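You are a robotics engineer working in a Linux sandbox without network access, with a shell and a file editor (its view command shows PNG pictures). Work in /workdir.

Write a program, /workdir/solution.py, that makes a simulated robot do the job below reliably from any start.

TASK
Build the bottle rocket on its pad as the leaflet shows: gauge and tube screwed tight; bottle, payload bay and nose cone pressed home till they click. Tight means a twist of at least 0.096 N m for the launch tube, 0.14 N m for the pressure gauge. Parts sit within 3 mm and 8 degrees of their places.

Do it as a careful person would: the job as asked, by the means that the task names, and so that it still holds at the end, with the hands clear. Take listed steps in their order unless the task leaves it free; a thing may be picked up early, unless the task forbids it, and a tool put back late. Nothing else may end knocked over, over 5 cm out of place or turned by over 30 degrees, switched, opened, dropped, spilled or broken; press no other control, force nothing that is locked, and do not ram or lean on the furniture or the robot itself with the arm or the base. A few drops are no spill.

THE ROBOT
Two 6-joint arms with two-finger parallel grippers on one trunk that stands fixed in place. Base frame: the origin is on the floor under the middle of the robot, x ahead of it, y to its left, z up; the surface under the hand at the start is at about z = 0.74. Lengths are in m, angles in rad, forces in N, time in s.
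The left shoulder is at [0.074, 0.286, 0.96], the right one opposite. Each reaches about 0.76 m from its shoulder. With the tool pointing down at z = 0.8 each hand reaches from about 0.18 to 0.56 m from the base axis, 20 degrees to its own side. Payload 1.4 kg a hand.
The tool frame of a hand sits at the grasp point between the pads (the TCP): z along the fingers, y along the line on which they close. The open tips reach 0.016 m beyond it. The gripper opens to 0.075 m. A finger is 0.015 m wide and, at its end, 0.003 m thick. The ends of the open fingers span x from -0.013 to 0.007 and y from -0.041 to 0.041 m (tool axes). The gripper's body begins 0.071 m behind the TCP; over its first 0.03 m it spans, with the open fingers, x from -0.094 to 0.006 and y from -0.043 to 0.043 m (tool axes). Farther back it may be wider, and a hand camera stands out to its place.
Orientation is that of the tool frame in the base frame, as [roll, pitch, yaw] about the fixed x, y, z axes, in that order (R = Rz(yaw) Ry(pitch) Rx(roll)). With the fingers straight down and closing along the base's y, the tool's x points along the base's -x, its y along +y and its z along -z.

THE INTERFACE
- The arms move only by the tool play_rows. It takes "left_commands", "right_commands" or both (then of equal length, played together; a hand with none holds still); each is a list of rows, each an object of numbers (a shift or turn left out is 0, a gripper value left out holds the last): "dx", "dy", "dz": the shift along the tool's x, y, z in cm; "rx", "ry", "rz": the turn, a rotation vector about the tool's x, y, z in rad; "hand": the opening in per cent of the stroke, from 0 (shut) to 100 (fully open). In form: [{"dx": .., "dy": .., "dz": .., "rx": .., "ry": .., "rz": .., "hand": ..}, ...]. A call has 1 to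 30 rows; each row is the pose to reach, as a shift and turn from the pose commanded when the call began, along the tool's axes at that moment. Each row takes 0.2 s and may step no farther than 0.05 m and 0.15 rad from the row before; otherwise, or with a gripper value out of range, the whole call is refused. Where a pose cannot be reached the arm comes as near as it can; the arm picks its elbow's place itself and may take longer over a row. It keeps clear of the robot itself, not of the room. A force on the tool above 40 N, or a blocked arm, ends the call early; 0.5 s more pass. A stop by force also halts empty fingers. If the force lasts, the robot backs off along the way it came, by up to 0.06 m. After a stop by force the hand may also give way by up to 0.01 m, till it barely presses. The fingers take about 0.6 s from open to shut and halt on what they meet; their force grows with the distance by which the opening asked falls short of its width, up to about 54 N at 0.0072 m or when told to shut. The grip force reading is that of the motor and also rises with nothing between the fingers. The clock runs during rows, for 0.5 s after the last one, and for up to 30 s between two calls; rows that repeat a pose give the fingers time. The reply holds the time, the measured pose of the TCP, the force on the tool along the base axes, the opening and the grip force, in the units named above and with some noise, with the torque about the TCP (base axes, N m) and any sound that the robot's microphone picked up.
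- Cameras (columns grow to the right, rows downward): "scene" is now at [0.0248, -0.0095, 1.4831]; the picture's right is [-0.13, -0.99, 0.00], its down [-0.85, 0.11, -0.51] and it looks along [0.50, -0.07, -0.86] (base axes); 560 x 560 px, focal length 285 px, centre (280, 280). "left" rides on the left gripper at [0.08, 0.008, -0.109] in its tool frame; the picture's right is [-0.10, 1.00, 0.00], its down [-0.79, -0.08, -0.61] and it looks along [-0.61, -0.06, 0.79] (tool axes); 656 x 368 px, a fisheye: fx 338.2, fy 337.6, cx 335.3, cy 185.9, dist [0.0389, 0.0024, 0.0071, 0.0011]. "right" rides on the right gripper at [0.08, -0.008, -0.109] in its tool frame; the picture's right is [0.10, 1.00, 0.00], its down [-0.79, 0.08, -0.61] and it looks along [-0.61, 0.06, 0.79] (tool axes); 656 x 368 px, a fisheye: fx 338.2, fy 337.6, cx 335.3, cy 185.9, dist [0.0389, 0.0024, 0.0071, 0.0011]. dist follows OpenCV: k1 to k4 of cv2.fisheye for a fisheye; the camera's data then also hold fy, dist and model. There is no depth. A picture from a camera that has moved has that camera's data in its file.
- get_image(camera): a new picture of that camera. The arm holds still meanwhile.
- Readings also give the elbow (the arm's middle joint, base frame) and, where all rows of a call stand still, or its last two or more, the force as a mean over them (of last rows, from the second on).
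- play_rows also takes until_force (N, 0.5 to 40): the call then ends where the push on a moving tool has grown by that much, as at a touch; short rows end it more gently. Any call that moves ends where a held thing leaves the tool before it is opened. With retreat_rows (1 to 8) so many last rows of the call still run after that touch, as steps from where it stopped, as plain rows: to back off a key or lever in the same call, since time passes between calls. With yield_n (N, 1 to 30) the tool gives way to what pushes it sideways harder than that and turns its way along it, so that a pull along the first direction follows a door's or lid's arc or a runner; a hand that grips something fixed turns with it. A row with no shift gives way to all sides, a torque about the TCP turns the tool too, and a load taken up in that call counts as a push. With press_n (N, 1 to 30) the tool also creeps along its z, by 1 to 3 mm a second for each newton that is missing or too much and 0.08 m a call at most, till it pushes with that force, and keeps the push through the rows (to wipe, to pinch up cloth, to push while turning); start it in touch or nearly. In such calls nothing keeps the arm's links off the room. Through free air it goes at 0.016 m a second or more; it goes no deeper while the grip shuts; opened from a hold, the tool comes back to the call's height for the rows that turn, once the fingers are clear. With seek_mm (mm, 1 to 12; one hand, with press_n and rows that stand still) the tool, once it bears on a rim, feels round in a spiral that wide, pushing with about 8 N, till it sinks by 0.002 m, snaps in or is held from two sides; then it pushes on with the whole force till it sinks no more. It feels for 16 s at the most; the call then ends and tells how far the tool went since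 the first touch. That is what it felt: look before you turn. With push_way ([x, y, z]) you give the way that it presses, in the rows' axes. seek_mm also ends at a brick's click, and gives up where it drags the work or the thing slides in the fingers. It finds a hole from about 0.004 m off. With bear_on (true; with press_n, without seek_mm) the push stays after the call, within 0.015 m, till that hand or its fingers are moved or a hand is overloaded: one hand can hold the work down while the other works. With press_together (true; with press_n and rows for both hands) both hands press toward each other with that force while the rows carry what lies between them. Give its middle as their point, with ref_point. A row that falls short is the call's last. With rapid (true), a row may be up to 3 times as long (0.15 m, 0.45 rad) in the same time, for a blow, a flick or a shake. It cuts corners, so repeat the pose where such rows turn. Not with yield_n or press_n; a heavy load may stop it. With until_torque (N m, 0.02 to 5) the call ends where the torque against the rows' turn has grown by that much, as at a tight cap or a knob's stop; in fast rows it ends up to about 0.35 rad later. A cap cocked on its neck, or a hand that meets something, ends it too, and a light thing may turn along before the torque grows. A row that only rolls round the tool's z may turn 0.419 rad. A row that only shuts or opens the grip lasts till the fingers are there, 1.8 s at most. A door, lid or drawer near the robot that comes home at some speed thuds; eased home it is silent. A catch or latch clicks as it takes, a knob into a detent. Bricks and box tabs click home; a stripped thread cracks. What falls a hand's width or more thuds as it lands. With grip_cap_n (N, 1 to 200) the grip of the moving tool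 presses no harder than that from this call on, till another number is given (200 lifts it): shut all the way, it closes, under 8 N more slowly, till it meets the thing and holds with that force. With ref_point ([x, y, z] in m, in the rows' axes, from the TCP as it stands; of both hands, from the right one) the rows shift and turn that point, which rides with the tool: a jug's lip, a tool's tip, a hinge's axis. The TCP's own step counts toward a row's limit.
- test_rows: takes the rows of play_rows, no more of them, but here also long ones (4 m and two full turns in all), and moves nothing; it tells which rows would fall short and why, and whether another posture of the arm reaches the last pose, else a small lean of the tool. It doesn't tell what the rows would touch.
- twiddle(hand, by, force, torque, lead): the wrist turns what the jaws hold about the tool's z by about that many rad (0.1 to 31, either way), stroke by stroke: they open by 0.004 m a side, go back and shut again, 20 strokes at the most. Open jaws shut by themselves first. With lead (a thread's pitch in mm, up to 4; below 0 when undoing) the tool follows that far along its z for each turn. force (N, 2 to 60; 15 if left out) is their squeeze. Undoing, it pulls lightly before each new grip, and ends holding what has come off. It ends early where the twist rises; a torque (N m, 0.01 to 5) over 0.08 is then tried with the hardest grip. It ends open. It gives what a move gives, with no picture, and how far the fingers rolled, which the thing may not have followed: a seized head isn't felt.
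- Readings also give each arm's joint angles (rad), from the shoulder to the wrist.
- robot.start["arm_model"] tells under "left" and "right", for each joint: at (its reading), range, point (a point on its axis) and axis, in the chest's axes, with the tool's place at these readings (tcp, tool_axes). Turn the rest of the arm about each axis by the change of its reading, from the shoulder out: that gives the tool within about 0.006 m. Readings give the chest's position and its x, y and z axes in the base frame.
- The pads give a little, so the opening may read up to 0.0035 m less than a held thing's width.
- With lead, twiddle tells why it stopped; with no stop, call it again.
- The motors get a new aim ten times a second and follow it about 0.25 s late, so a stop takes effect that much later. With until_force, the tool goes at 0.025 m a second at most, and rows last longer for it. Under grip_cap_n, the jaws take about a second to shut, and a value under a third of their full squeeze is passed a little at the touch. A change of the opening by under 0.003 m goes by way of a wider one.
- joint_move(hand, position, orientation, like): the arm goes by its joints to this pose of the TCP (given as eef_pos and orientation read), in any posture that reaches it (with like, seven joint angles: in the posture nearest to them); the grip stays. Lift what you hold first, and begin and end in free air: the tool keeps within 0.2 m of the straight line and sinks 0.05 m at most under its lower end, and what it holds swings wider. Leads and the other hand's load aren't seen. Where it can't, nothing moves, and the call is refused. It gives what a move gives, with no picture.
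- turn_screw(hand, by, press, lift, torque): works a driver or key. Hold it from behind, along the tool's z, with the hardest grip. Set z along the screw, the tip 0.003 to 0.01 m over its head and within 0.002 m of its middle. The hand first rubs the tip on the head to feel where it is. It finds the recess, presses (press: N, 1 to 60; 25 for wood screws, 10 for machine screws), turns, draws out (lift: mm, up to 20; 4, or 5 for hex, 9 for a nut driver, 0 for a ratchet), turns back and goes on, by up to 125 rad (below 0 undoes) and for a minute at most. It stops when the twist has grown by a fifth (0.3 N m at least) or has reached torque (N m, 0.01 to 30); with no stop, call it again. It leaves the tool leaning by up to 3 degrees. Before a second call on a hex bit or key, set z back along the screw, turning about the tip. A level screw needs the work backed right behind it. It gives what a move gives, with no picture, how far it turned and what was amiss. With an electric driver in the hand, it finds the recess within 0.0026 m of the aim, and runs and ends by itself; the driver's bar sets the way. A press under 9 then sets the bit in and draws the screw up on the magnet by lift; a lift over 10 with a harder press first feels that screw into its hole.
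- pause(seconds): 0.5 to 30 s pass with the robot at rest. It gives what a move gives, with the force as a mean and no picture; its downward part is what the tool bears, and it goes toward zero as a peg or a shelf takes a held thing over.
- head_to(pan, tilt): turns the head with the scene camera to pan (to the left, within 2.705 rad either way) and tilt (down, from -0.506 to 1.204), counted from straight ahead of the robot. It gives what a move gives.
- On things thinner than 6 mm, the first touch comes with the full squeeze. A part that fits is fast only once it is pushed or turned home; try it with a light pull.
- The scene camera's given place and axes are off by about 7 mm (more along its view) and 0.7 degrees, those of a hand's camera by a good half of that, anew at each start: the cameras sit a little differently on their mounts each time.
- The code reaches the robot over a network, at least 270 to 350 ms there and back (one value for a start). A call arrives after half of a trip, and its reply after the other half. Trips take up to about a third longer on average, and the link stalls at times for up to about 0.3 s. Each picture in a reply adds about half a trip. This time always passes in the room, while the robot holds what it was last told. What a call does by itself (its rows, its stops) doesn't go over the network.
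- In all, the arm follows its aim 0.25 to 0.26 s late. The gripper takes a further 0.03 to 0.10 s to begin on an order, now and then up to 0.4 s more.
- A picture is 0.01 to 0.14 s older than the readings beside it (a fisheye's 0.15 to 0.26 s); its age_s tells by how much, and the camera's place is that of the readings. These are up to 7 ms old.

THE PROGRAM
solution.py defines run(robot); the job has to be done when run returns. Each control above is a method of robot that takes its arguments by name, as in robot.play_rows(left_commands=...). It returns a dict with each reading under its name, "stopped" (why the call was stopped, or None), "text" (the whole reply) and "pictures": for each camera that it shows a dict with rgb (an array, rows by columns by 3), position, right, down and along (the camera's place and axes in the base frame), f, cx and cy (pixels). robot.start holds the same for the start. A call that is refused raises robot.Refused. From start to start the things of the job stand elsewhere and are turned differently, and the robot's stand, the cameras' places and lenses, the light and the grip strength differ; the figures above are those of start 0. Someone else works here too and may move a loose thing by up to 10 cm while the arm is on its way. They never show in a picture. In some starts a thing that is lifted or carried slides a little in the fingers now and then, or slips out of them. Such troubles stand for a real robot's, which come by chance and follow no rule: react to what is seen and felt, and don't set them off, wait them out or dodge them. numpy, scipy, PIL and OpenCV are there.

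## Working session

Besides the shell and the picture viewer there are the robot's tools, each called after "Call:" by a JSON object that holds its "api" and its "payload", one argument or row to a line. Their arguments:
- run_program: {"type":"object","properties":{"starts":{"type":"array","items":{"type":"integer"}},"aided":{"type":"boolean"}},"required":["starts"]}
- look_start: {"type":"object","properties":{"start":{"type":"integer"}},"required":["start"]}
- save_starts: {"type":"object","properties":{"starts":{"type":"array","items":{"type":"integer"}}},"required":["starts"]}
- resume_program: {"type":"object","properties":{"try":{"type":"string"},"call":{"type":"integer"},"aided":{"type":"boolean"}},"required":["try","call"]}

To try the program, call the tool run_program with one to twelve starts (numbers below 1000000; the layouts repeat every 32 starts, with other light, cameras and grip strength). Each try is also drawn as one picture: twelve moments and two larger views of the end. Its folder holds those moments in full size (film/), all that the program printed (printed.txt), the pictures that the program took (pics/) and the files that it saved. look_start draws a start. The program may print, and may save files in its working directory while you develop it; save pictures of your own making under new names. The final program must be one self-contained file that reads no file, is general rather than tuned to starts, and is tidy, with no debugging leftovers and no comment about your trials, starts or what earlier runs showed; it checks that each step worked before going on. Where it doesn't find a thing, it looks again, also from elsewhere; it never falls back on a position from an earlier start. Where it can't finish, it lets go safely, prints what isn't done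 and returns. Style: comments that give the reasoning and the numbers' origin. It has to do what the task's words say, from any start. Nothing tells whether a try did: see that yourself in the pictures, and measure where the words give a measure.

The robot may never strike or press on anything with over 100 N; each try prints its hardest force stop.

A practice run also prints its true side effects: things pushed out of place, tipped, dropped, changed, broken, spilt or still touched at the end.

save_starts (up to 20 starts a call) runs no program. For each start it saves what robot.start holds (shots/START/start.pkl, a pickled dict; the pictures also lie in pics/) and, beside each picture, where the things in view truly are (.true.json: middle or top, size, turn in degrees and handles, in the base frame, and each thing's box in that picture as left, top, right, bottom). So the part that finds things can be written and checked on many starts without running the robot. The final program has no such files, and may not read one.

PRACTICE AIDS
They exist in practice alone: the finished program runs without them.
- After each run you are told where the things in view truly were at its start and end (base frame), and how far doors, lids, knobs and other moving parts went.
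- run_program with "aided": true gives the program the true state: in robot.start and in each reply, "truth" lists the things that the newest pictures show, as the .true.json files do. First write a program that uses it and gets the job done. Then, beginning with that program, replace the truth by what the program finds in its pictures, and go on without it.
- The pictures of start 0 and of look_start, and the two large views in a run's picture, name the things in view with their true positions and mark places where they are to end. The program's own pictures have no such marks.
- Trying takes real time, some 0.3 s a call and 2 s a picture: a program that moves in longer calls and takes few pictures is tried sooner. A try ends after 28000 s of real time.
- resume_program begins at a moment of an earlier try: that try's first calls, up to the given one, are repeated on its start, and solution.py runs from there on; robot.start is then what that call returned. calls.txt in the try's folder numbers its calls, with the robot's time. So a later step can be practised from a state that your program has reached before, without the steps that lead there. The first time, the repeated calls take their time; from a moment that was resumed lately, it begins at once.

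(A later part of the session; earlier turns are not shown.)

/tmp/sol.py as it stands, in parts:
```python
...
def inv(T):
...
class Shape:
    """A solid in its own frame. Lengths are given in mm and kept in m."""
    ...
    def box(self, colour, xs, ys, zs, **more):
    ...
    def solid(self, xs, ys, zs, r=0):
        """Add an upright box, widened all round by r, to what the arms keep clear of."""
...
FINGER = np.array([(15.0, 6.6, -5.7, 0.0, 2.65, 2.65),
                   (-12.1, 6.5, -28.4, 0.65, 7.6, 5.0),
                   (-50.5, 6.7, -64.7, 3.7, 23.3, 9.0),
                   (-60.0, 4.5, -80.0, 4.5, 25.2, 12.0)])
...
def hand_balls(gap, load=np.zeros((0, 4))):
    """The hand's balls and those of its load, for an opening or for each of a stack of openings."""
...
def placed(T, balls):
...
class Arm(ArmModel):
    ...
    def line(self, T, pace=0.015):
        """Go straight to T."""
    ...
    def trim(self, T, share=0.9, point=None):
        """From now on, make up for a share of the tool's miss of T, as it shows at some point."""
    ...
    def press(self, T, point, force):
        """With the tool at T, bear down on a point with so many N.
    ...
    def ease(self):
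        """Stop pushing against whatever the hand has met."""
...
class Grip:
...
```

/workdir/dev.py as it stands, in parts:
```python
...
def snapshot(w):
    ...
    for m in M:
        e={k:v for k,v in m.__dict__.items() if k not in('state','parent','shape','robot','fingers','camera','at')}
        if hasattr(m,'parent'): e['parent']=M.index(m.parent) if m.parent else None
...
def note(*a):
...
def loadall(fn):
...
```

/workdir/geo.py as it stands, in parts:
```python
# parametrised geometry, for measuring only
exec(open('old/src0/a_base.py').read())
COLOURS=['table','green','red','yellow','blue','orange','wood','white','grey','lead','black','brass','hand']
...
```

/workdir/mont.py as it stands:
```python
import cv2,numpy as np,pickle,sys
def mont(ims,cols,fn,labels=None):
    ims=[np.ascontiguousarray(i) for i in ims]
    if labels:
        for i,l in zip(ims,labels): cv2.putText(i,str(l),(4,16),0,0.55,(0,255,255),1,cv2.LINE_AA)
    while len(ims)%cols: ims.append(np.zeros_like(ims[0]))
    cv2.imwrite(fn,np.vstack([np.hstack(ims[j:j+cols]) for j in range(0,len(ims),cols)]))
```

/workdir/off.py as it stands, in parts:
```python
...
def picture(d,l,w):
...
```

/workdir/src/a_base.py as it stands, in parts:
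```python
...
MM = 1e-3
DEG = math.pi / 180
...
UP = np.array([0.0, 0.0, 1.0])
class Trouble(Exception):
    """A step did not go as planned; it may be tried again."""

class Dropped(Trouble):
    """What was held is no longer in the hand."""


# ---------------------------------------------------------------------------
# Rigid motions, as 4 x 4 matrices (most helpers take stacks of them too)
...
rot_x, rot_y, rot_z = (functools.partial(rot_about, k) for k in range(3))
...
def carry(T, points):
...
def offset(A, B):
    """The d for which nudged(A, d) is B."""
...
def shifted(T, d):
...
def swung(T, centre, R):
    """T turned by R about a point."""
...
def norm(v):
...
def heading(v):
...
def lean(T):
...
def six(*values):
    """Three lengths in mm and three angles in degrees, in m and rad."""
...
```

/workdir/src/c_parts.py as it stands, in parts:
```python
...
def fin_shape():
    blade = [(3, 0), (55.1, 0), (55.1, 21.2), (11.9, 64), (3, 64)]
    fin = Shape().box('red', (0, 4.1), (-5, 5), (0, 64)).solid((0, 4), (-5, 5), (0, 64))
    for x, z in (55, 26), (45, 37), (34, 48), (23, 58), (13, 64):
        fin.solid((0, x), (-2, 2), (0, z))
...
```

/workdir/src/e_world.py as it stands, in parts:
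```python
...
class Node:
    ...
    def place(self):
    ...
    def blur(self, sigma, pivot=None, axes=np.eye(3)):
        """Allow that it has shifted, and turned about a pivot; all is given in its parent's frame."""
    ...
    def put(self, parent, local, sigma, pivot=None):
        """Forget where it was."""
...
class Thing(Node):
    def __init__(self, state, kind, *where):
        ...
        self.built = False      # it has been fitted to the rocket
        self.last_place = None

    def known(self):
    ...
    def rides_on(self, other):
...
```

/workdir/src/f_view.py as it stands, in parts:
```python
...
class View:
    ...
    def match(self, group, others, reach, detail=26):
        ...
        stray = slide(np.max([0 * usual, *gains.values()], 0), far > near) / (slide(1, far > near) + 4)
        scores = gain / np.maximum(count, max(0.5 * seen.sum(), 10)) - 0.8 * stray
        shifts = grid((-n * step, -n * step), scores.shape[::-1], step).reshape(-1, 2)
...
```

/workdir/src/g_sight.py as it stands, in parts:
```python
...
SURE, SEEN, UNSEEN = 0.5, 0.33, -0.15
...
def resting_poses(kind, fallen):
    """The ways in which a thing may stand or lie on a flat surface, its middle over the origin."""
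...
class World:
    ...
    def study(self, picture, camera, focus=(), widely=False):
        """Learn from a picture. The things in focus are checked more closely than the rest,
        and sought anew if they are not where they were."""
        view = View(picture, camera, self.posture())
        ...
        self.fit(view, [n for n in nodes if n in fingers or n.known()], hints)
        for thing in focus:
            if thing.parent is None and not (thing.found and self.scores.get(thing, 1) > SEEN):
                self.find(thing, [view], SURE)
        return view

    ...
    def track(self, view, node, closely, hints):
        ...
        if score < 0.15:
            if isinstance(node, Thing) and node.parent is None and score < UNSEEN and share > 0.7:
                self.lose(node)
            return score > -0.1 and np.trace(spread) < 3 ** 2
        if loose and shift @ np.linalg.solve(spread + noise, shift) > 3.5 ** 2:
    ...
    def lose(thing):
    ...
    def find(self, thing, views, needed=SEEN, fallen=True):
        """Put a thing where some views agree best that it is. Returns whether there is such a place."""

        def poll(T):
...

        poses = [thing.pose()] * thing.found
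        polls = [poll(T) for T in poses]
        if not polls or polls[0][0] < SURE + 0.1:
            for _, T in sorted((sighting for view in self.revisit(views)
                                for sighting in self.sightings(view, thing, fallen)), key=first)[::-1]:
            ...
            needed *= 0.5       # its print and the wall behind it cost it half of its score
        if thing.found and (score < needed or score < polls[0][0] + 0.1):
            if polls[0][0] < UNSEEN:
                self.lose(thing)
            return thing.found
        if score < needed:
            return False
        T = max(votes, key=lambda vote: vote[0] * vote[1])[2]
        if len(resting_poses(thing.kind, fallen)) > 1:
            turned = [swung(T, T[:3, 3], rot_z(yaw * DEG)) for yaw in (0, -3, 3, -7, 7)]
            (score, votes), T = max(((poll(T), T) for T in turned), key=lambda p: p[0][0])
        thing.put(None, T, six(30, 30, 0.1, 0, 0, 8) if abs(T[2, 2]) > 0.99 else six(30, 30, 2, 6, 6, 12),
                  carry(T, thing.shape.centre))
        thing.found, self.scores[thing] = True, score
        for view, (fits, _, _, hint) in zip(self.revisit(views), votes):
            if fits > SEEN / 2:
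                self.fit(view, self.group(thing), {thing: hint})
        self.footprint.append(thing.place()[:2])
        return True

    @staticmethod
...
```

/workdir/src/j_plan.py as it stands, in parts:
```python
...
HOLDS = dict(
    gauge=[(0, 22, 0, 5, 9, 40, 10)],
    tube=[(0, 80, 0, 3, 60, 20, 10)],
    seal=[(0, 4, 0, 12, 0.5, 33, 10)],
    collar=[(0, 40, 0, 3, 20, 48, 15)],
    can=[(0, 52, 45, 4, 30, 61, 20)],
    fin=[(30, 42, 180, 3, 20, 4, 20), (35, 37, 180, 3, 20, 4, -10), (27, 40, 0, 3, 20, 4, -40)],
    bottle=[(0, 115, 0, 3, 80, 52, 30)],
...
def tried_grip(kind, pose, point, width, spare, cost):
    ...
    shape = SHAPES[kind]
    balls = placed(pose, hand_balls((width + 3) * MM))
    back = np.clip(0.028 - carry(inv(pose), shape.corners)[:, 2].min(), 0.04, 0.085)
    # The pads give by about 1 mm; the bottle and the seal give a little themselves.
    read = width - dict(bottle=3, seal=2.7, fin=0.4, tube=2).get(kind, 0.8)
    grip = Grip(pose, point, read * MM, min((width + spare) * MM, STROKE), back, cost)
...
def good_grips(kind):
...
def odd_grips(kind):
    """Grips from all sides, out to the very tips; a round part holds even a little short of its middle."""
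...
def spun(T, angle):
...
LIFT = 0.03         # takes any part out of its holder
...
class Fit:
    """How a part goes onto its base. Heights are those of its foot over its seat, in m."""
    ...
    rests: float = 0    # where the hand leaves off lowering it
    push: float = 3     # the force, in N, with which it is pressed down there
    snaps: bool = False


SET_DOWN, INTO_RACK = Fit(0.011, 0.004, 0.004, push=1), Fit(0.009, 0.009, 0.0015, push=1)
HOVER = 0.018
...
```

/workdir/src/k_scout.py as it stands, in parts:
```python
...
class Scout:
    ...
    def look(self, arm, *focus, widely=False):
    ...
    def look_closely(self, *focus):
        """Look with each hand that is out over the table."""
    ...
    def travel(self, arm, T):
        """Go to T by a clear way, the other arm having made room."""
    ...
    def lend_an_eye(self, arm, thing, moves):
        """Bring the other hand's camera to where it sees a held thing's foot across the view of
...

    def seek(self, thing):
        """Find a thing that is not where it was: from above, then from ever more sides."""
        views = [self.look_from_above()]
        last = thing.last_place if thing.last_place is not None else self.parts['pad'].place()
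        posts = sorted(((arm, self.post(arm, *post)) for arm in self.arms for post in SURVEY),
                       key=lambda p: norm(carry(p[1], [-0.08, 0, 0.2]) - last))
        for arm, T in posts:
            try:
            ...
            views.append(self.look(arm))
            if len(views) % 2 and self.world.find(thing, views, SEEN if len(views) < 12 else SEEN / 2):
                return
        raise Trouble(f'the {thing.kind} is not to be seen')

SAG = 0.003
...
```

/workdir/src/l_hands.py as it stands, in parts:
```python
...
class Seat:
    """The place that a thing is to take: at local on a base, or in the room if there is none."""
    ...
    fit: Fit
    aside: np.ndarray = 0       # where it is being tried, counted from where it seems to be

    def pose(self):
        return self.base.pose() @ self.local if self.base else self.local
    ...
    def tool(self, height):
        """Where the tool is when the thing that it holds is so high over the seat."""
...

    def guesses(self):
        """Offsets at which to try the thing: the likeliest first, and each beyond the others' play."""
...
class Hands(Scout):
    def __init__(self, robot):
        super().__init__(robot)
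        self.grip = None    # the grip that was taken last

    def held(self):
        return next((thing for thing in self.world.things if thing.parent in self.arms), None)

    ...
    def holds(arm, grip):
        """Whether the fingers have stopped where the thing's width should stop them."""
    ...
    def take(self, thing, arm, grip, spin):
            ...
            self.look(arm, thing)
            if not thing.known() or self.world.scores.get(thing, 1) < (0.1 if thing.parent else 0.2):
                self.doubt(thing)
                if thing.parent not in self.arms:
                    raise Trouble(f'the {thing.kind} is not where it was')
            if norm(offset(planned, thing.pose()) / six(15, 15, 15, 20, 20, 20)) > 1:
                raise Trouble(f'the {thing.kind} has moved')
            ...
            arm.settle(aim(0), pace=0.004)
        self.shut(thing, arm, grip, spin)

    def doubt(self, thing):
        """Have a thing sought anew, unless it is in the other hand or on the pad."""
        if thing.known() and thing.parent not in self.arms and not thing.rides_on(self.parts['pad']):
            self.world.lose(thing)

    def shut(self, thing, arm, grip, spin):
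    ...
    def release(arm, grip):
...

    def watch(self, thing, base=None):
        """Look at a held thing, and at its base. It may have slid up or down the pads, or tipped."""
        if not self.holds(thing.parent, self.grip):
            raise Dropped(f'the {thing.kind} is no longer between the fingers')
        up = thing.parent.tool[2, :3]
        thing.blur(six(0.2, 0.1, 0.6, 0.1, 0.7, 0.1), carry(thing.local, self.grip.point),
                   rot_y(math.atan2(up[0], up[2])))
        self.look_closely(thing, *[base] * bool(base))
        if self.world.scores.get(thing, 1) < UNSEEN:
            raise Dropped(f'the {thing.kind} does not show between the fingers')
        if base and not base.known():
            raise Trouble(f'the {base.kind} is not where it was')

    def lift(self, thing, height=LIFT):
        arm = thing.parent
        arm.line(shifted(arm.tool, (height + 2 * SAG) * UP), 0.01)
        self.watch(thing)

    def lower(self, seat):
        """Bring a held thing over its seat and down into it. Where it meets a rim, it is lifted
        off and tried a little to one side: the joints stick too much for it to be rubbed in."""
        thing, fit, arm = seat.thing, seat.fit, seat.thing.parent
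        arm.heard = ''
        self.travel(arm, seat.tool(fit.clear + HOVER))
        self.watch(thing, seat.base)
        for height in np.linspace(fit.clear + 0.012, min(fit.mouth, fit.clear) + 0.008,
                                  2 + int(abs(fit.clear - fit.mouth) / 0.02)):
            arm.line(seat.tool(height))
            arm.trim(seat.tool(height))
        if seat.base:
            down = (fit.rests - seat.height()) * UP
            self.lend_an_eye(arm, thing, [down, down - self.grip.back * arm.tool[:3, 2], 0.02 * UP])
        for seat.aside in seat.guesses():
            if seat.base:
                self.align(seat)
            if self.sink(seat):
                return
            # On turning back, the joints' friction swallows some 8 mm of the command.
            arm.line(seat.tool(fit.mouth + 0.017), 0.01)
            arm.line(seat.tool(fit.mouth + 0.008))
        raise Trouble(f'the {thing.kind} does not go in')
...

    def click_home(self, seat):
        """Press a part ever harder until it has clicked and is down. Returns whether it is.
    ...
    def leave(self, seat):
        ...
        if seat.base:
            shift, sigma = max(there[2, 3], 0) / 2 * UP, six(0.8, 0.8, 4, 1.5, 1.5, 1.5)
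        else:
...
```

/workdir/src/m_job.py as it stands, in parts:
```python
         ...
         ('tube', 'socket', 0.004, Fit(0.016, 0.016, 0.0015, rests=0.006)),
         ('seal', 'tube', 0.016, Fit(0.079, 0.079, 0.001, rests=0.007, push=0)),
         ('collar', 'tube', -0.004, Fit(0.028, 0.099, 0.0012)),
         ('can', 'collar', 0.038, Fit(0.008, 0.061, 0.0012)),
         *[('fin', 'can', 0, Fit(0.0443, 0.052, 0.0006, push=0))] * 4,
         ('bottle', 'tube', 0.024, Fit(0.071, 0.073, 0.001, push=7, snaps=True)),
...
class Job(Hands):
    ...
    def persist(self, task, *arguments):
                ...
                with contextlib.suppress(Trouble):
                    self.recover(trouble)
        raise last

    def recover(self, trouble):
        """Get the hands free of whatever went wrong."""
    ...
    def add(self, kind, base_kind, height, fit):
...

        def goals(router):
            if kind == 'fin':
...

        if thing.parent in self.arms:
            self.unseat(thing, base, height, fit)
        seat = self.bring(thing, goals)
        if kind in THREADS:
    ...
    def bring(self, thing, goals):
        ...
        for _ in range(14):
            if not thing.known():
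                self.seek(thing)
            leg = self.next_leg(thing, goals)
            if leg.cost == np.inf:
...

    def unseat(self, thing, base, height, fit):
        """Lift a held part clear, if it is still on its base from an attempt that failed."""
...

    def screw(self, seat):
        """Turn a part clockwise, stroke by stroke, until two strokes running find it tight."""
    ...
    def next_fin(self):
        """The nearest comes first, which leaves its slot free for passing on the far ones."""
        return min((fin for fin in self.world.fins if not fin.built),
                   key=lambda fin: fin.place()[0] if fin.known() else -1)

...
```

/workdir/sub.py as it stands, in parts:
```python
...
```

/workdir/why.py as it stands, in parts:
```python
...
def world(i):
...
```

```bash
cd /workdir && cp -r src old/src_029 && cat > e3.py <<'E'
from sub import sub
sub('a_base.py','''

class Dropped(Trouble):
    """What was held is no longer in the hand."""
''','')
sub('f_view.py',"10)) - 0.8 * stray","10)) - stray")
sub('e_world.py',"""        self.last_place = None
""","""        self.seat = None        # the place in which it has last stood or been tried
        self.last_place = None
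""")
sub('g_sight.py',"""        for thing in focus:
            if thing.parent is None and not (thing.found and self.scores.get(thing, 1) > SEEN):
                self.find(thing, [view], SURE)
""","""        for thing in self.things:
            score = self.scores.get(thing, 1) * thing.found
            if thing.parent is None and score < (SEEN if thing in focus else UNSEEN):
                self.find(thing, [view], SURE)
""")
sub('g_sight.py','''        """Learn from a picture. The things in focus are checked more closely than the rest,
        and sought anew if they are not where they were."""''','''        """Learn from a picture. The things in focus are checked more closely than the rest.
        A loose thing that is not where it was is sought all over the picture."""''')
sub('g_sight.py',"""            if isinstance(node, Thing) and node.parent is None and score < UNSEEN and share > 0.7:
                self.lose(node)
""","")
sub('g_sight.py',"""        poses = [thing.pose()] * thing.found
        polls = [poll(T) for T in poses]
        if not polls or polls[0][0] < SURE + 0.1:
""","""        haunts = thing.seat.haunts() if thing.seat and not thing.found else []
        poses = [thing.pose()] * thing.found + [thing.seat.base.pose() @ local for local in haunts]
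        polls = [poll(T) for T in poses]
        if max(map(first, polls), default=0) < SURE + 0.1:
""")
sub('g_sight.py',"""        if thing.found and (score < needed or score < polls[0][0] + 0.1):
            if polls[0][0] < UNSEEN:
                self.lose(thing)
            return thing.found
        if score < needed:
            return False
        T = max(votes, key=lambda vote: vote[0] * vote[1])[2]
        if len(resting_poses(thing.kind, fallen)) > 1:
            turned = [swung(T, T[:3, 3], rot_z(yaw * DEG)) for yaw in (0, -3, 3, -7, 7)]
            (score, votes), T = max(((poll(T), T) for T in turned), key=lambda p: p[0][0])
        thing.put(None, T, six(30, 30, 0.1, 0, 0, 8) if abs(T[2, 2]) > 0.99 else six(30, 30, 2, 6, 6, 12),
                  carry(T, thing.shape.centre))
        thing.found, self.scores[thing] = True, score
""","""        if score < needed or thing.found and score < polls[0][0] + 0.1:
            return
        best = list(map(first, polls)).index(score)
        if best < len(haunts):
            base, T, sigma = thing.seat.base, haunts[best], six(3, 3, 4, 8, 8, 4)
        else:
            base, T = None, max(votes, key=lambda vote: vote[0] * vote[1])[2]
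            if len(resting_poses(thing.kind, fallen)) > 1:
                turned = [swung(T, T[:3, 3], rot_z(yaw * DEG)) for yaw in (0, -3, 3, -7, 7)]
                (score, votes), T = max(((poll(T), T) for T in turned), key=lambda p: p[0][0])
            sigma = six(30, 30, 0.1, 0, 0, 8) if abs(T[2, 2]) > 0.99 else six(30, 30, 2, 6, 6, 12)
        thing.put(base, T, sigma, carry(T, thing.shape.centre))
        thing.found, self.scores[thing] = True, score
""")
sub('g_sight.py',"""        self.footprint.append(thing.place()[:2])
        return True
""","""        self.footprint.append(thing.place()[:2])
""")
sub('g_sight.py','''"""Put a thing where some views agree best that it is. Returns whether there is such a place."""''','''"""Put a thing where some views agree best that it is, if they do agree on a place."""''')
sub('k_scout.py',"""    def seek(self, thing):
        \"\"\"Find a thing that is not where it was: from above, then from ever more sides.\"\"\"
        views""","""    def seek(self, thing):
        \"\"\"Find a thing, if it has been lost sight of: from above, then from ever more sides.
        Whatever else is missing is sought along with it.\"\"\"
        if thing.known():
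            return
        note(f'=== seek {thing.kind}') #DEV
        views""")
sub('k_scout.py',"""            if len(views) % 2 and self.world.find(thing, views, SEEN if len(views) < 12 else SEEN / 2):
                return
""","""            for lost in self.world.things * (len(views) % 2):
                if not lost.found and lost.kind != 'rocket':
                    self.world.find(lost, views, SEEN if len(views) < 12 else 0.7 * SEEN)
                    note('  find', lost.kind, self.world.polls, lost.parent and lost.parent.kind) #DEV
            if thing.known():
                return
""")

sub('j_plan.py',"""    balls = placed(pose, hand_balls((width + 3) * MM))""","""    balls = placed(pose, hand_balls(min(width + 3, 1.1 * width) * MM))""")
sub('j_plan.py',"""    # The pads give by about 1 mm; the bottle and the seal give a little themselves.
    read = width - dict(bottle=3, seal=2.7, fin=0.4, tube=2).get(kind, 0.8)""","""    # The pads give by about 1 mm, and the bottle a little itself. The seal is squeezed by 1.6 mm:
    # at 0.44 N a mm that holds it, yet leaves it round enough to pass over the tube.
    read = width - dict(bottle=3, seal=1.6, fin=0.4, tube=2).get(kind, 0.8)""")
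sub('j_plan.py',"""    push: float = 3     # the force, in N, with which it is pressed down there
""","""    push: float = 3     # the force, in N, with which it is pressed down there
    shove: float = 4    # the force with which it is helped on if it sticks before that
""")

sub('l_hands.py',"""    aside: np.ndarray = 0       # where it is being tried, counted from where it seems to be
""","""    aside: np.ndarray = 0       # where it is being tried, counted from where it seems to be
    asked: float = 0            # the height to which it has last been sent
""")
sub('l_hands.py',"""    def guesses(self):""","""    def haunts(self):
        \"\"\"Poses on the base in which a thing that is missed may turn up: home, or caught on the mouth.\"\"\"
        return [shifted(self.local, height * UP) for height in (0, self.fit.mouth) if self.base]

    def guesses(self):""")
sub('l_hands.py',"""        self.grip = None    # the grip that was taken last
""","""        self.grip = None    # the grip that was taken last
        for thing in self.parts['tube'], *self.world.fins:
            thing.seat = Seat(thing, thing.parent, thing.local, INTO_RACK)
""")
sub('l_hands.py',"""            if not thing.known() or self.world.scores.get(thing, 1) < (0.1 if thing.parent else 0.2):
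                self.doubt(thing)
                if thing.parent not in self.arms:
                    raise Trouble(f'the {thing.kind} is not where it was')
""","""            if thing.parent not in self.arms and self.world.scores.get(thing, 1) < (0.1 if thing.parent else 0.2):
                self.doubt(thing)
                raise Trouble(f'the {thing.kind} is not where it was')
""")
sub('l_hands.py',"""        self.shut(thing, arm, grip, spin)

    def doubt(self, thing):
        \"\"\"Have a thing sought anew, unless it is in the other hand or on the pad.\"\"\"
        if thing.known() and thing.parent not in self.arms and not thing.rides_on(self.parts['pad']):
""","""        if thing.kind == 'seal' and not thing.parent:
            arm.press(aim(0), arm.tool[:3, 3], 1.5)     # it is so flat that the tips have to touch the table
        self.shut(thing, arm, grip, spin)

    def doubt(self, thing):
        \"\"\"Have a thing sought anew, unless it is in a hand or part of the rocket.\"\"\"
        if thing.known() and thing.parent not in self.arms and not thing.built:
""")
s=open('src/l_hands.py').read()
a=s.index("    def watch(self"); b=s.index("    def click_home")
s=s[:a]+'''    def watch(self, thing, base=None):
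        """Look at a held thing, and at its base. It may have slid up or down the pads, or tipped."""
        arm, grip = thing.parent, self.grip
        gone = not self.holds(arm, grip)
        if not gone:
            up = arm.tool[2, :3]
            thing.blur(six(0.2, 0.1, 0.6, 0.1, 0.7, 0.1), carry(thing.local, grip.point),
                       rot_y(math.atan2(up[0], up[2])))
            self.look_closely(thing, *[base] * bool(base))
            # The fingers don't close on the seal's going, so only the pictures tell of that.
            slid = norm(carry(grip.pose @ thing.local, grip.point) - grip.point)
            gone = thing.kind == 'seal' and (self.world.scores.get(thing, 1) < 0.13 or slid > 0.01)
        if gone:
            self.world.lose(thing)
            self.release(arm, grip)
            raise Trouble(f'the {thing.kind} is no longer between the fingers')
        if base and self.world.scores.get(base, 1) < UNSEEN:
            if self.world.scores.get(self.parts['pad'], 1) < SEEN:
                self.doubt(self.parts['pad'])
            raise Trouble(f'the {base.kind} is not where it was')

    def lift(self, thing, height=LIFT):
        """Lift a held thing; if it is still on its seat, then until it is clear of that."""
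        arm, seat = thing.parent, thing.seat
        if seat and norm(seat.there()[:2, 3]) < 0.025:
            height = max(height, seat.fit.clear + HOVER - seat.height())
        arm.line(shifted(arm.tool, (height + 2 * SAG) * UP), 0.01)
        self.watch(thing)

    def lower(self, seat):
        """Bring a held thing over its seat and down into it. Where it meets a rim, it is lifted
        off and tried a little to one side: the joints stick too much for it to be rubbed in."""
        thing, fit, arm = seat.thing, seat.fit, seat.thing.parent
        arm.heard = ''
        self.travel(arm, seat.tool(fit.clear + HOVER))
        self.watch(thing, seat.base)
        thing.seat = seat
        for seat.asked in np.linspace(fit.clear + 0.012, min(fit.mouth, fit.clear) + 0.008,
                                      2 + int(abs(fit.clear - fit.mouth) / 0.02)):
            arm.line(seat.tool(seat.asked))
            arm.trim(seat.tool(seat.asked), 0.7)
        if seat.base:
            down = (fit.rests - seat.height()) * UP
            self.lend_an_eye(arm, thing, [down, down - self.grip.back * arm.tool[:3, 2], 0.02 * UP])
        for seat.aside in seat.guesses():
            if seat.base:
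                self.align(seat)
            if self.sink(seat):
                return
            # On turning back, the joints' friction swallows some 8 mm of the command.
            arm.line(seat.tool(fit.mouth + 0.02), 0.01)
            seat.asked = fit.mouth + 0.009
            arm.line(seat.tool(seat.asked))
            # Meeting the rim may have pushed it askew.
            thing.blur(six(1, 0.1, 1.5, 0.3, 4, 0.3), carry(thing.local, self.grip.point))
        raise Trouble(f'the {thing.kind} does not go in')

    @staticmethod
    def creep(seat, step, share):
        """Send the hand a step lower than before, so that no joint turns back. Returns by how much the
        thing's foot misses the seat's axis; a share of that is made up for from then on."""
        thing, arm = seat.thing, seat.thing.parent
        seat.asked -= step
        arm.line(seat.tool(seat.asked), 0.006)
        aim = seat.tool(seat.height())
        arm.trim(aim, share * np.array([1, 1, 0, 0.5, 0.5, 0.5]), thing.place())
        note(f'  to {seat.asked * 1e3:.1f} h {seat.height() * 1e3:.1f} off', (thing.place() - (aim @ thing.local)[:3, 3])[:2] * 1e3, offset(aim, arm.tool)[3:] / DEG, 'F', arm.force, arm.heard) #DEV
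        return norm((aim @ thing.local)[:2, 3] - thing.place()[:2])

    def align(self, seat):
        """Steer the thing's foot to about 3 mm over the mouth."""
        fit = seat.fit
        for i in range(8):
            if i in (0, 2):
                self.watch(seat.thing, seat.base)
            miss = self.creep(seat, np.clip(0.5 * (seat.height() - fit.mouth - 0.004), 0.0003, 0.004), 0.7)
            over = seat.height() - fit.mouth
            if i > 1 and (over < 0.0005 or over < 0.007 and miss < min(0.5 * fit.play, 0.0006)):
                break
        note(f'aligned {seat.thing.kind} in {i} aside', seat.aside * 1e3, 'miss %.1f' % (miss * 1e3), 'h %.1f' % (seat.height() * 1e3)) #DEV

    def sink(self, seat):
        """Lower the thing while it follows, then press it. Returns whether it has gone all the way."""
        thing, fit, arm = seat.thing, seat.fit, seat.thing.parent
        behind, went = 0, 1
        # In free air, too, the hand stops up to 3 mm short of a step or beyond it.
        while seat.height() > fit.rests + 0.001 and (behind < 0.005 or went > 0.0015):
            before = seat.height()
            step = min(0.004 if before > fit.mouth - 0.004 else 0.008, before - fit.rests + 0.001)
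            self.creep(seat, step, 0.5 * (before > fit.mouth + 0.005))
            went = before - seat.height()
            behind = max(behind + step - went, 0)
        if seat.height() > max(fit.mouth - 0.003, fit.rests + 0.003):
            return False
        for _ in range(10):
            before = seat.height()
            force = fit.push if before < fit.rests + 0.002 else fit.shove
            if force:
                arm.press(seat.tool(before), thing.place(), force)
                note(f'  press h {seat.height() * 1e3:.1f} off', offset(seat.tool(seat.height()), arm.tool) / six(*[1] * 6), 'F', arm.force, arm.heard) #DEV
            if seat.height() > before - 0.0015:
                break
        return self.click_home(seat) if fit.snaps else not fit.shove or seat.height() < fit.rests + 0.004

'''+s[b:]
s=s.replace("max(there[2, 3], 0) / 2 * UP","np.clip(there[2, 3], 0, 0.006) / 2 * UP")
open('src/l_hands.py','w').write(s)

sub('m_job.py',"Fit(0.079, 0.079, 0.001, rests=0.007, push=0)","Fit(0.079, 0.079, 0.001, rests=0.07, push=0, shove=0)")
sub('m_job.py',"Fit(0.0443, 0.052, 0.0006, push=0)","Fit(0.0443, 0.052, 0.0006, push=0, shove=3)")
s=open('src/m_job.py').read()
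a=s.index("    def recover(self"); b=s.index("        def goals(router):")
s=s[:a]+'''    def recover(self):
        """Get the hands free of whatever went wrong."""
        thing, turning, self.turning = self.held(), self.turning, None
        if thing and turning:
            self.let_go(turning)
        elif thing:
            thing.parent.ease()
            self.lift(thing, 0)

    def add(self, kind, base_kind, height, fit):
        """Fetch a part and fit it."""
        base, held = self.parts[base_kind], self.held()
        if held and held.kind != kind:
            self.set_aside(held)
        thing = self.held() or self.parts.get(kind) or self.next_fin()
        note(f'=== {kind}') #DEV
        self.seek(thing)
        if thing.parent is base:    # from an attempt that was broken off
            if kind in THREADS and thing.seat.height() < fit.rests + 0.004:
                return self.screw(thing.seat)
            if kind not in THREADS and self.shows_home(thing.seat):
                return self.confirm(thing.seat)

'''+s[b:]
s=s.replace("self.recover(trouble)","self.recover()").replace("""        if thing.parent in self.arms:
            self.unseat(thing, base, height, fit)
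""","").replace("""            if not thing.known():
                self.seek(thing)
""","""            self.seek(self.parts['pad'])
            self.seek(thing)
""")
a=s.index("    def unseat(self"); b=s.index("    def screw(self")
s=s[:a]+'''    def shows_home(self, seat):
        """Whether the last look found a thing in its seat: within the task's 3 mm, and upright."""
        there = seat.there()
        note(f'home? {seat.thing.kind}', there[:3, 3] * 1e3, 'lean %.1f' % (lean(there) / DEG), 'score %.2f' % self.world.scores.get(seat.thing, np.nan)) #DEV
        return self.world.scores.get(seat.thing, 0) > 0.13 and abs(there[2, 3]) < 0.003 and lean(there) < 6 * DEG

    def confirm(self, seat, felt=False):
        """Count a part as built if it has been felt to be fast in its seat, or shows there.
        If it doesn't at once, each hand in turn goes to have a better look."""
        thing, lookouts = seat.thing, list(self.arms)
        while not (self.shows_home(seat) or felt):
            if not lookouts:
                self.doubt(thing)
                raise Trouble(f'the {thing.kind} does not sit in its place')
            self.lend_an_eye(lookouts.pop(), thing, [])
            self.look_closely(thing)
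        thing.put(seat.base, spun(seat.local, heading(seat.there()[:3, 0])), six(0.4, 0.4, 0.6, 0.4, 0.4, 1))
        thing.built = True

'''+s[b:]
s=s.replace("key=lambda fin: fin.place()[0] if fin.known() else -1)","key=lambda fin: fin.place()[0] * (fin.known() and fin.parent is not self.parts['can']))")
s=s.replace('''"""The nearest comes first, which leaves its slot free for passing on the far ones."""''','''"""One that has gone astray, else the nearest: its slot is then free for passing on the far ones."""''')
open('src/m_job.py','w').write(s)
sub('dev.py',"'camera','at')}","'camera','at','seat')}")
E
python3 e3.py && python3 build.py && cat > fg.py <<'E'
exec(open('/workdir/off.py').read())
for k in HOLDS:
    print(k,[(round(g.point[0]*1e3),round(math.degrees(math.atan2(g.pose[0,2] if k!='can' else norm(g.pose[:2,2]),-g.pose[2,2]))),round(g.pose[0,0])) for g in good_grips(k)] if k=='fin' else len(good_grips(k)),len(odd_grips(k)))
E
export OMP_NUM_THREADS=1 OPENBLAS_NUM_THREADS=1; python3 fg.py; sed -i 's/min(width + 3, 1.1 \* width)/(width + 3)/' src/j_plan.py; python3 fg.py | grep fin; sed -i 's/hand_balls((width + 3) \* MM)/hand_balls(min(width + 3, 1.1 * width) * MM)/' src/j_plan.py; grep -n "def pointing" -A5 src/*.py
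```

```text
2630 lines
gauge 12 306
tube 12 407
seal 12 276
collar 12 250
can 12 402
fin [(30, -20, 1), (30, -30, 1), (30, -40, 1), (30, -50, 1), (30, -60, 1), (30, -70, 0), (35, -10, 1), (35, -20, 1), (35, -30, 1), (35, -40, 1), (35, -50, 1), (35, -60, 1), (35, -70, 0), (27, -40, -1), (27, -30, -1), (27, -20, -1), (27, -10, -1), (27, 0, -1), (27, 10, -1), (27, 20, -1), (27, 30, -1), (27, 40, -1)] 555
bottle 12 354
bay 12 304
ballast 12 414
chute 12 414
nose 12 401
fin [(30, 10, 1), (30, -20, 1), (30, -30, 1), (30, -40, 1), (30, -50, 1), (30, -60, 1), (30, -70, 0), (35, 0, 1), (35, -10, 1), (35, -20, 1), (35, -30, 1), (35, -40, 1), (35, -50, 1), (35, -60, 1), (35, -70, 0), (27, -40, -1), (27, -30, -1), (27, -20, -1), (27, -10, -1), (27, 0, -1), (27, 10, -1), (27, 20, -1), (27, 30, -1), (27, 40, -1), (27, 50, -1), (27, 60, -1), (27, 70, 0)] 584
src/d_arm_model.py:21:def pointing(yaw, tilt):
src/d_arm_model.py-22-    """The tool's axes with the fingers leaning from straight down by tilt, toward yaw."""
src/d_arm_model.py-23-    return rot_z(yaw) @ rot_y(-tilt) @ DOWN
src/d_arm_model.py-24-
src/d_arm_model.py-25-
src/d_arm_model.py-26-def forward(side, q):
```

```bash
cd /workdir && export OMP_NUM_THREADS=1 OPENBLAS_NUM_THREADS=1; cat > fg.py <<'E'
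exec(open('/workdir/off.py').read())
poly=np.float32([(f,z) for z,f,b,*_ in FINGER[:3]]+[(b,z) for z,f,b,*_ in FINGER[:3]][::-1])
P=np.array([(x,0,z) for x in (0,4.1) for z in range(0,65,2)])*MM
def margin(g):
    Q=carry(inv(g.pose),P)*1e3
    return min(-cv2.pointPolygonTest(poly,(float(q[0]),float(q[2])),True) for q in Q)
for g in good_grips('fin'): print(round(g.point[0]*1e3),round(math.degrees(math.atan2(g.pose[0,2],-g.pose[2,2]))),round(g.pose[0,0]),'%.1f'%margin(g),'cost %.2f'%g.cost)
m=np.array([margin(g) for g in odd_grips('fin') if g.width<.01]); print(len(m),(m<0).sum(),(m<2).sum())
for l in loadall('runs/029_start3/looks.pkl'):
    if l['n'] in (578,583,590,636,653,674,714) and l['grip']: g=Grip(**l['grip']); print(l['n'],g.point*1e3,g.pose[:3,2],margin(g))
E
python3 fg.py; sed -n '/=== fin/,$p' runs/029_start3/log.txt | grep -E "leg|gap|TROU" | head -20
```

```text
30 -20 1 4.8 cost 0.00
30 -30 1 9.6 cost 0.03
30 -40 1 13.8 cost 0.12
30 -50 1 13.1 cost 0.28
30 -60 1 12.7 cost 0.50
30 -70 0 12.7 cost 0.78
35 -10 1 0.7 cost 0.12
35 -20 1 7.4 cost 0.28
35 -30 1 13.5 cost 0.50
35 -40 1 18.8 cost 0.78
35 -50 1 18.0 cost 1.12
35 -60 1 17.7 cost 1.50
35 -70 0 17.7 cost 1.50
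27 -40 -1 10.2 cost 0.00
27 -30 -1 11.2 cost 0.03
27 -20 -1 12.6 cost 0.12
27 -10 -1 14.3 cost 0.28
27 0 -1 16.3 cost 0.50
27 10 -1 11.8 cost 0.78
27 20 -1 6.7 cost 1.12
27 30 -1 1.2 cost 1.50
27 40 -1 -4.5 cost 1.50
165 9 15
590 [27.  0. 40.] [-0.5   0.   -0.87] 11.221004618665418
636 [27.  0. 40.] [-0.5   0.   -0.87] 11.221004618665418
653 [27.  0. 40.] [-0.5   0.   -0.87] 11.221004618665418
674 [27.  0. 40.] [-0.5   0.   -0.87] 11.221004618665418
714 [30.  0. 42.] [-0.34  0.   -0.94] 4.763775839455591
[552] leg 4.8 right tilt 40 goal
[563] gap 59.2
[569] leg 3.4 right tilt 30 goal
[580] gap 3.5
[582] leg 3.4 right tilt 30 goal
[625] leg 3.9 right tilt 10 goal
[638] gap 6.4
[640] TROUBLE the fin is not well between the fingers
[646] leg 4.2 right tilt 10 goal
[655] gap 6.1
[657] TROUBLE the fin is not well between the fingers
[663] leg 4.4 right tilt 20 goal
[676] gap 3.5
[678] leg 3.9 right tilt 19 goal
[706] leg 4.8 right tilt 40 goal
[716] gap 5.4
[718] leg 3.2 right tilt 38 goal
[792] leg 4.9 right tilt 20 goal
[804] gap 59.2
[810] leg 3.6 right tilt 20 goal
```

```bash
cd /workdir && export OMP_NUM_THREADS=1 OPENBLAS_NUM_THREADS=1; python3 - <<'E'
from sub import sub
sub('c_parts.py',"""    fin = Shape().box('red', (0, 4.1), (-5, 5), (0, 64)).solid((0, 4), (-5, 5), (0, 64))
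""","""    # The root counts as 5 mm longer than it is, so that fingers on the blade keep well off it.
    fin = Shape().box('red', (0, 4.1), (-5, 5), (0, 64)).solid((0, 9), (-5, 5), (0, 64))
""")
sub('j_plan.py',"(30, 42, 180, 3, 20, 4, 20), (35, 37, 180, 3, 20, 4, -10), (27, 40, 0, 3, 20, 4, -40)","(30, 42, 180, 3, 20, 4, 30), (38, 34, 180, 6, 20, 4, -10), (27, 40, 0, 3, 20, 4, -40)")
E
python3 fg.py; cat ks.py
```

```text
30 -20 1 4.8 cost 0.03
30 -30 1 9.6 cost 0.00
30 -40 1 13.8 cost 0.03
30 -50 1 13.1 cost 0.12
30 -60 1 12.7 cost 0.28
30 -70 0 12.7 cost 0.50
38 -10 1 3.6 cost 0.12
38 -20 1 11.0 cost 0.28
38 -30 1 17.8 cost 0.50
38 -40 1 23.7 cost 0.78
38 -50 1 23.3 cost 1.12
38 -60 1 23.3 cost 1.50
38 -70 0 23.5 cost 1.50
27 -40 -1 10.2 cost 0.00
27 -30 -1 11.2 cost 0.03
27 -20 -1 12.6 cost 0.12
27 -10 -1 14.3 cost 0.28
27 0 -1 16.3 cost 0.50
27 10 -1 11.8 cost 0.78
27 20 -1 6.7 cost 1.12
27 30 -1 1.2 cost 1.50
153 4 5
590 [27.  0. 40.] [-0.5   0.   -0.87] 11.221004618665418
636 [27.  0. 40.] [-0.5   0.   -0.87] 11.221004618665418
653 [27.  0. 40.] [-0.5   0.   -0.87] 11.221004618665418
674 [27.  0. 40.] [-0.5   0.   -0.87] 11.221004618665418
714 [30.  0. 42.] [-0.34  0.   -0.94] 4.763775839455591
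# kinematic dry run of the job's logic on surveyed worlds
exec(open('/workdir/off.py').read())
LOG=[]
def note(*a): LOG.append(' '.join(map(str,a)))
def mark(j): pass
def done(*a): return False
def one(i):
    LOG.clear(); j=Job(FakeRobot()); w=j.world; restore(w,pickle.load(open(f'/workdir/worlds/{i}.pkl','rb'))); st=dict(calls=0,rows=0,looks=0,turn={})
    for a in w.arms: a.correct(0); a.command=a.reading
    def play(a,commands,**o):
        a.parked=False; st['calls']+=1; st['rows']+=len(commands); T=commands[-1]; a.command=T
        a.read({f'{a.name}_eef_pos':T[:3,3]-SAG*UP,f'{a.name}_orientation':Rotation.from_matrix(T[:3,:3]).as_euler('xyz'),f'{a.name}_finger_gap':a.opening or st['width'],f'{a.name}_wrist_force':np.zeros(3),f'{a.name}_moment':np.zeros(3)})
        a.heard='snap'; return True
    Arm.play=play
    def shut(t,a,g,s): st['width']=g.width; Hands.shut(j,t,a,g,s)
    def look(*a,**k): st['looks']+=1
    def stroke(seat,angle):
        t=seat.thing
        if st['turn'].get(t,0)>dict(gauge=19,tube=13)[t.kind]: return 0,True
        went,_=Job.stroke(j,seat,angle); st['turn'][t]=st['turn'].get(t,0)-went; st[t.kind]=st.get(t.kind,0)+1; return went,False
    def confirm(seat,*a,**k): t,l=seat.thing,seat.local; t.local=spun(l,heading((inv(l)@t.local)[:3,0])); t.built=True
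    j.click_home=lambda s:True; Arm.press=lambda *a:None; j.shut=shut; j.look=look; j.survey=lambda:None; j.stroke=stroke; j.confirm=confirm; t0=time.time(); end='ok'
    try: j.work()
    except Exception as e:
        import traceback; end=repr(e) if isinstance(e,Trouble) else traceback.format_exc()[-330:]
    L=[l for l in LOG if l.startswith(('TROUBLE','turn can','===','leg','helper') if V else ('TROUBLE','turn can')) or l.startswith('leg') and 'goal' not in l]
    L=[l for k,l in enumerate(L) if l not in L[max(k-1,0):k] or l.startswith('turn')]
    st.pop('turn'); st.pop('width',0)
    return f'{i} {end} {st} {time.time()-t0:.0f}s | '+'; '.join(L).replace('turn can','tc')
V='-v' in sys.argv
if __name__=='__main__':
    from multiprocessing import Pool
    ids=[int(a) for a in sys.argv[1:] if a!='-v'] or sorted(int(f[:-4]) for f in os.listdir('worlds'))
    with Pool(2) as P:
        for s in P.imap(one,ids): print(s[:2200],flush=True)
```

```bash
cd /workdir && export OMP_NUM_THREADS=1 OPENBLAS_NUM_THREADS=1; python3 build.py; time python3 ks.py 1 9 11 14
```

```text
2631 lines
1 ok {'calls': 456, 'rows': 2491, 'looks': 167, 'gauge': 7, 'tube': 5} 19s | tc -90; tc -90
9 ok {'calls': 603, 'rows': 2819, 'looks': 197, 'gauge': 28, 'tube': 7} 8s | tc -90; tc -90; tc -90
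11 ok {'calls': 456, 'rows': 2505, 'looks': 165, 'gauge': 9, 'tube': 6} 12s | tc -130; tc -90
14 ok {'calls': 465, 'rows': 2493, 'looks': 169, 'gauge': 7, 'tube': 7} 14s | tc 110; leg 8.9 right tilt 15 [39.  8. 74.]; leg 6.4 right tilt 15 [39.  8. 74.]
real	0m33.211s
user	0m52.462s
sys	0m0.275s
```

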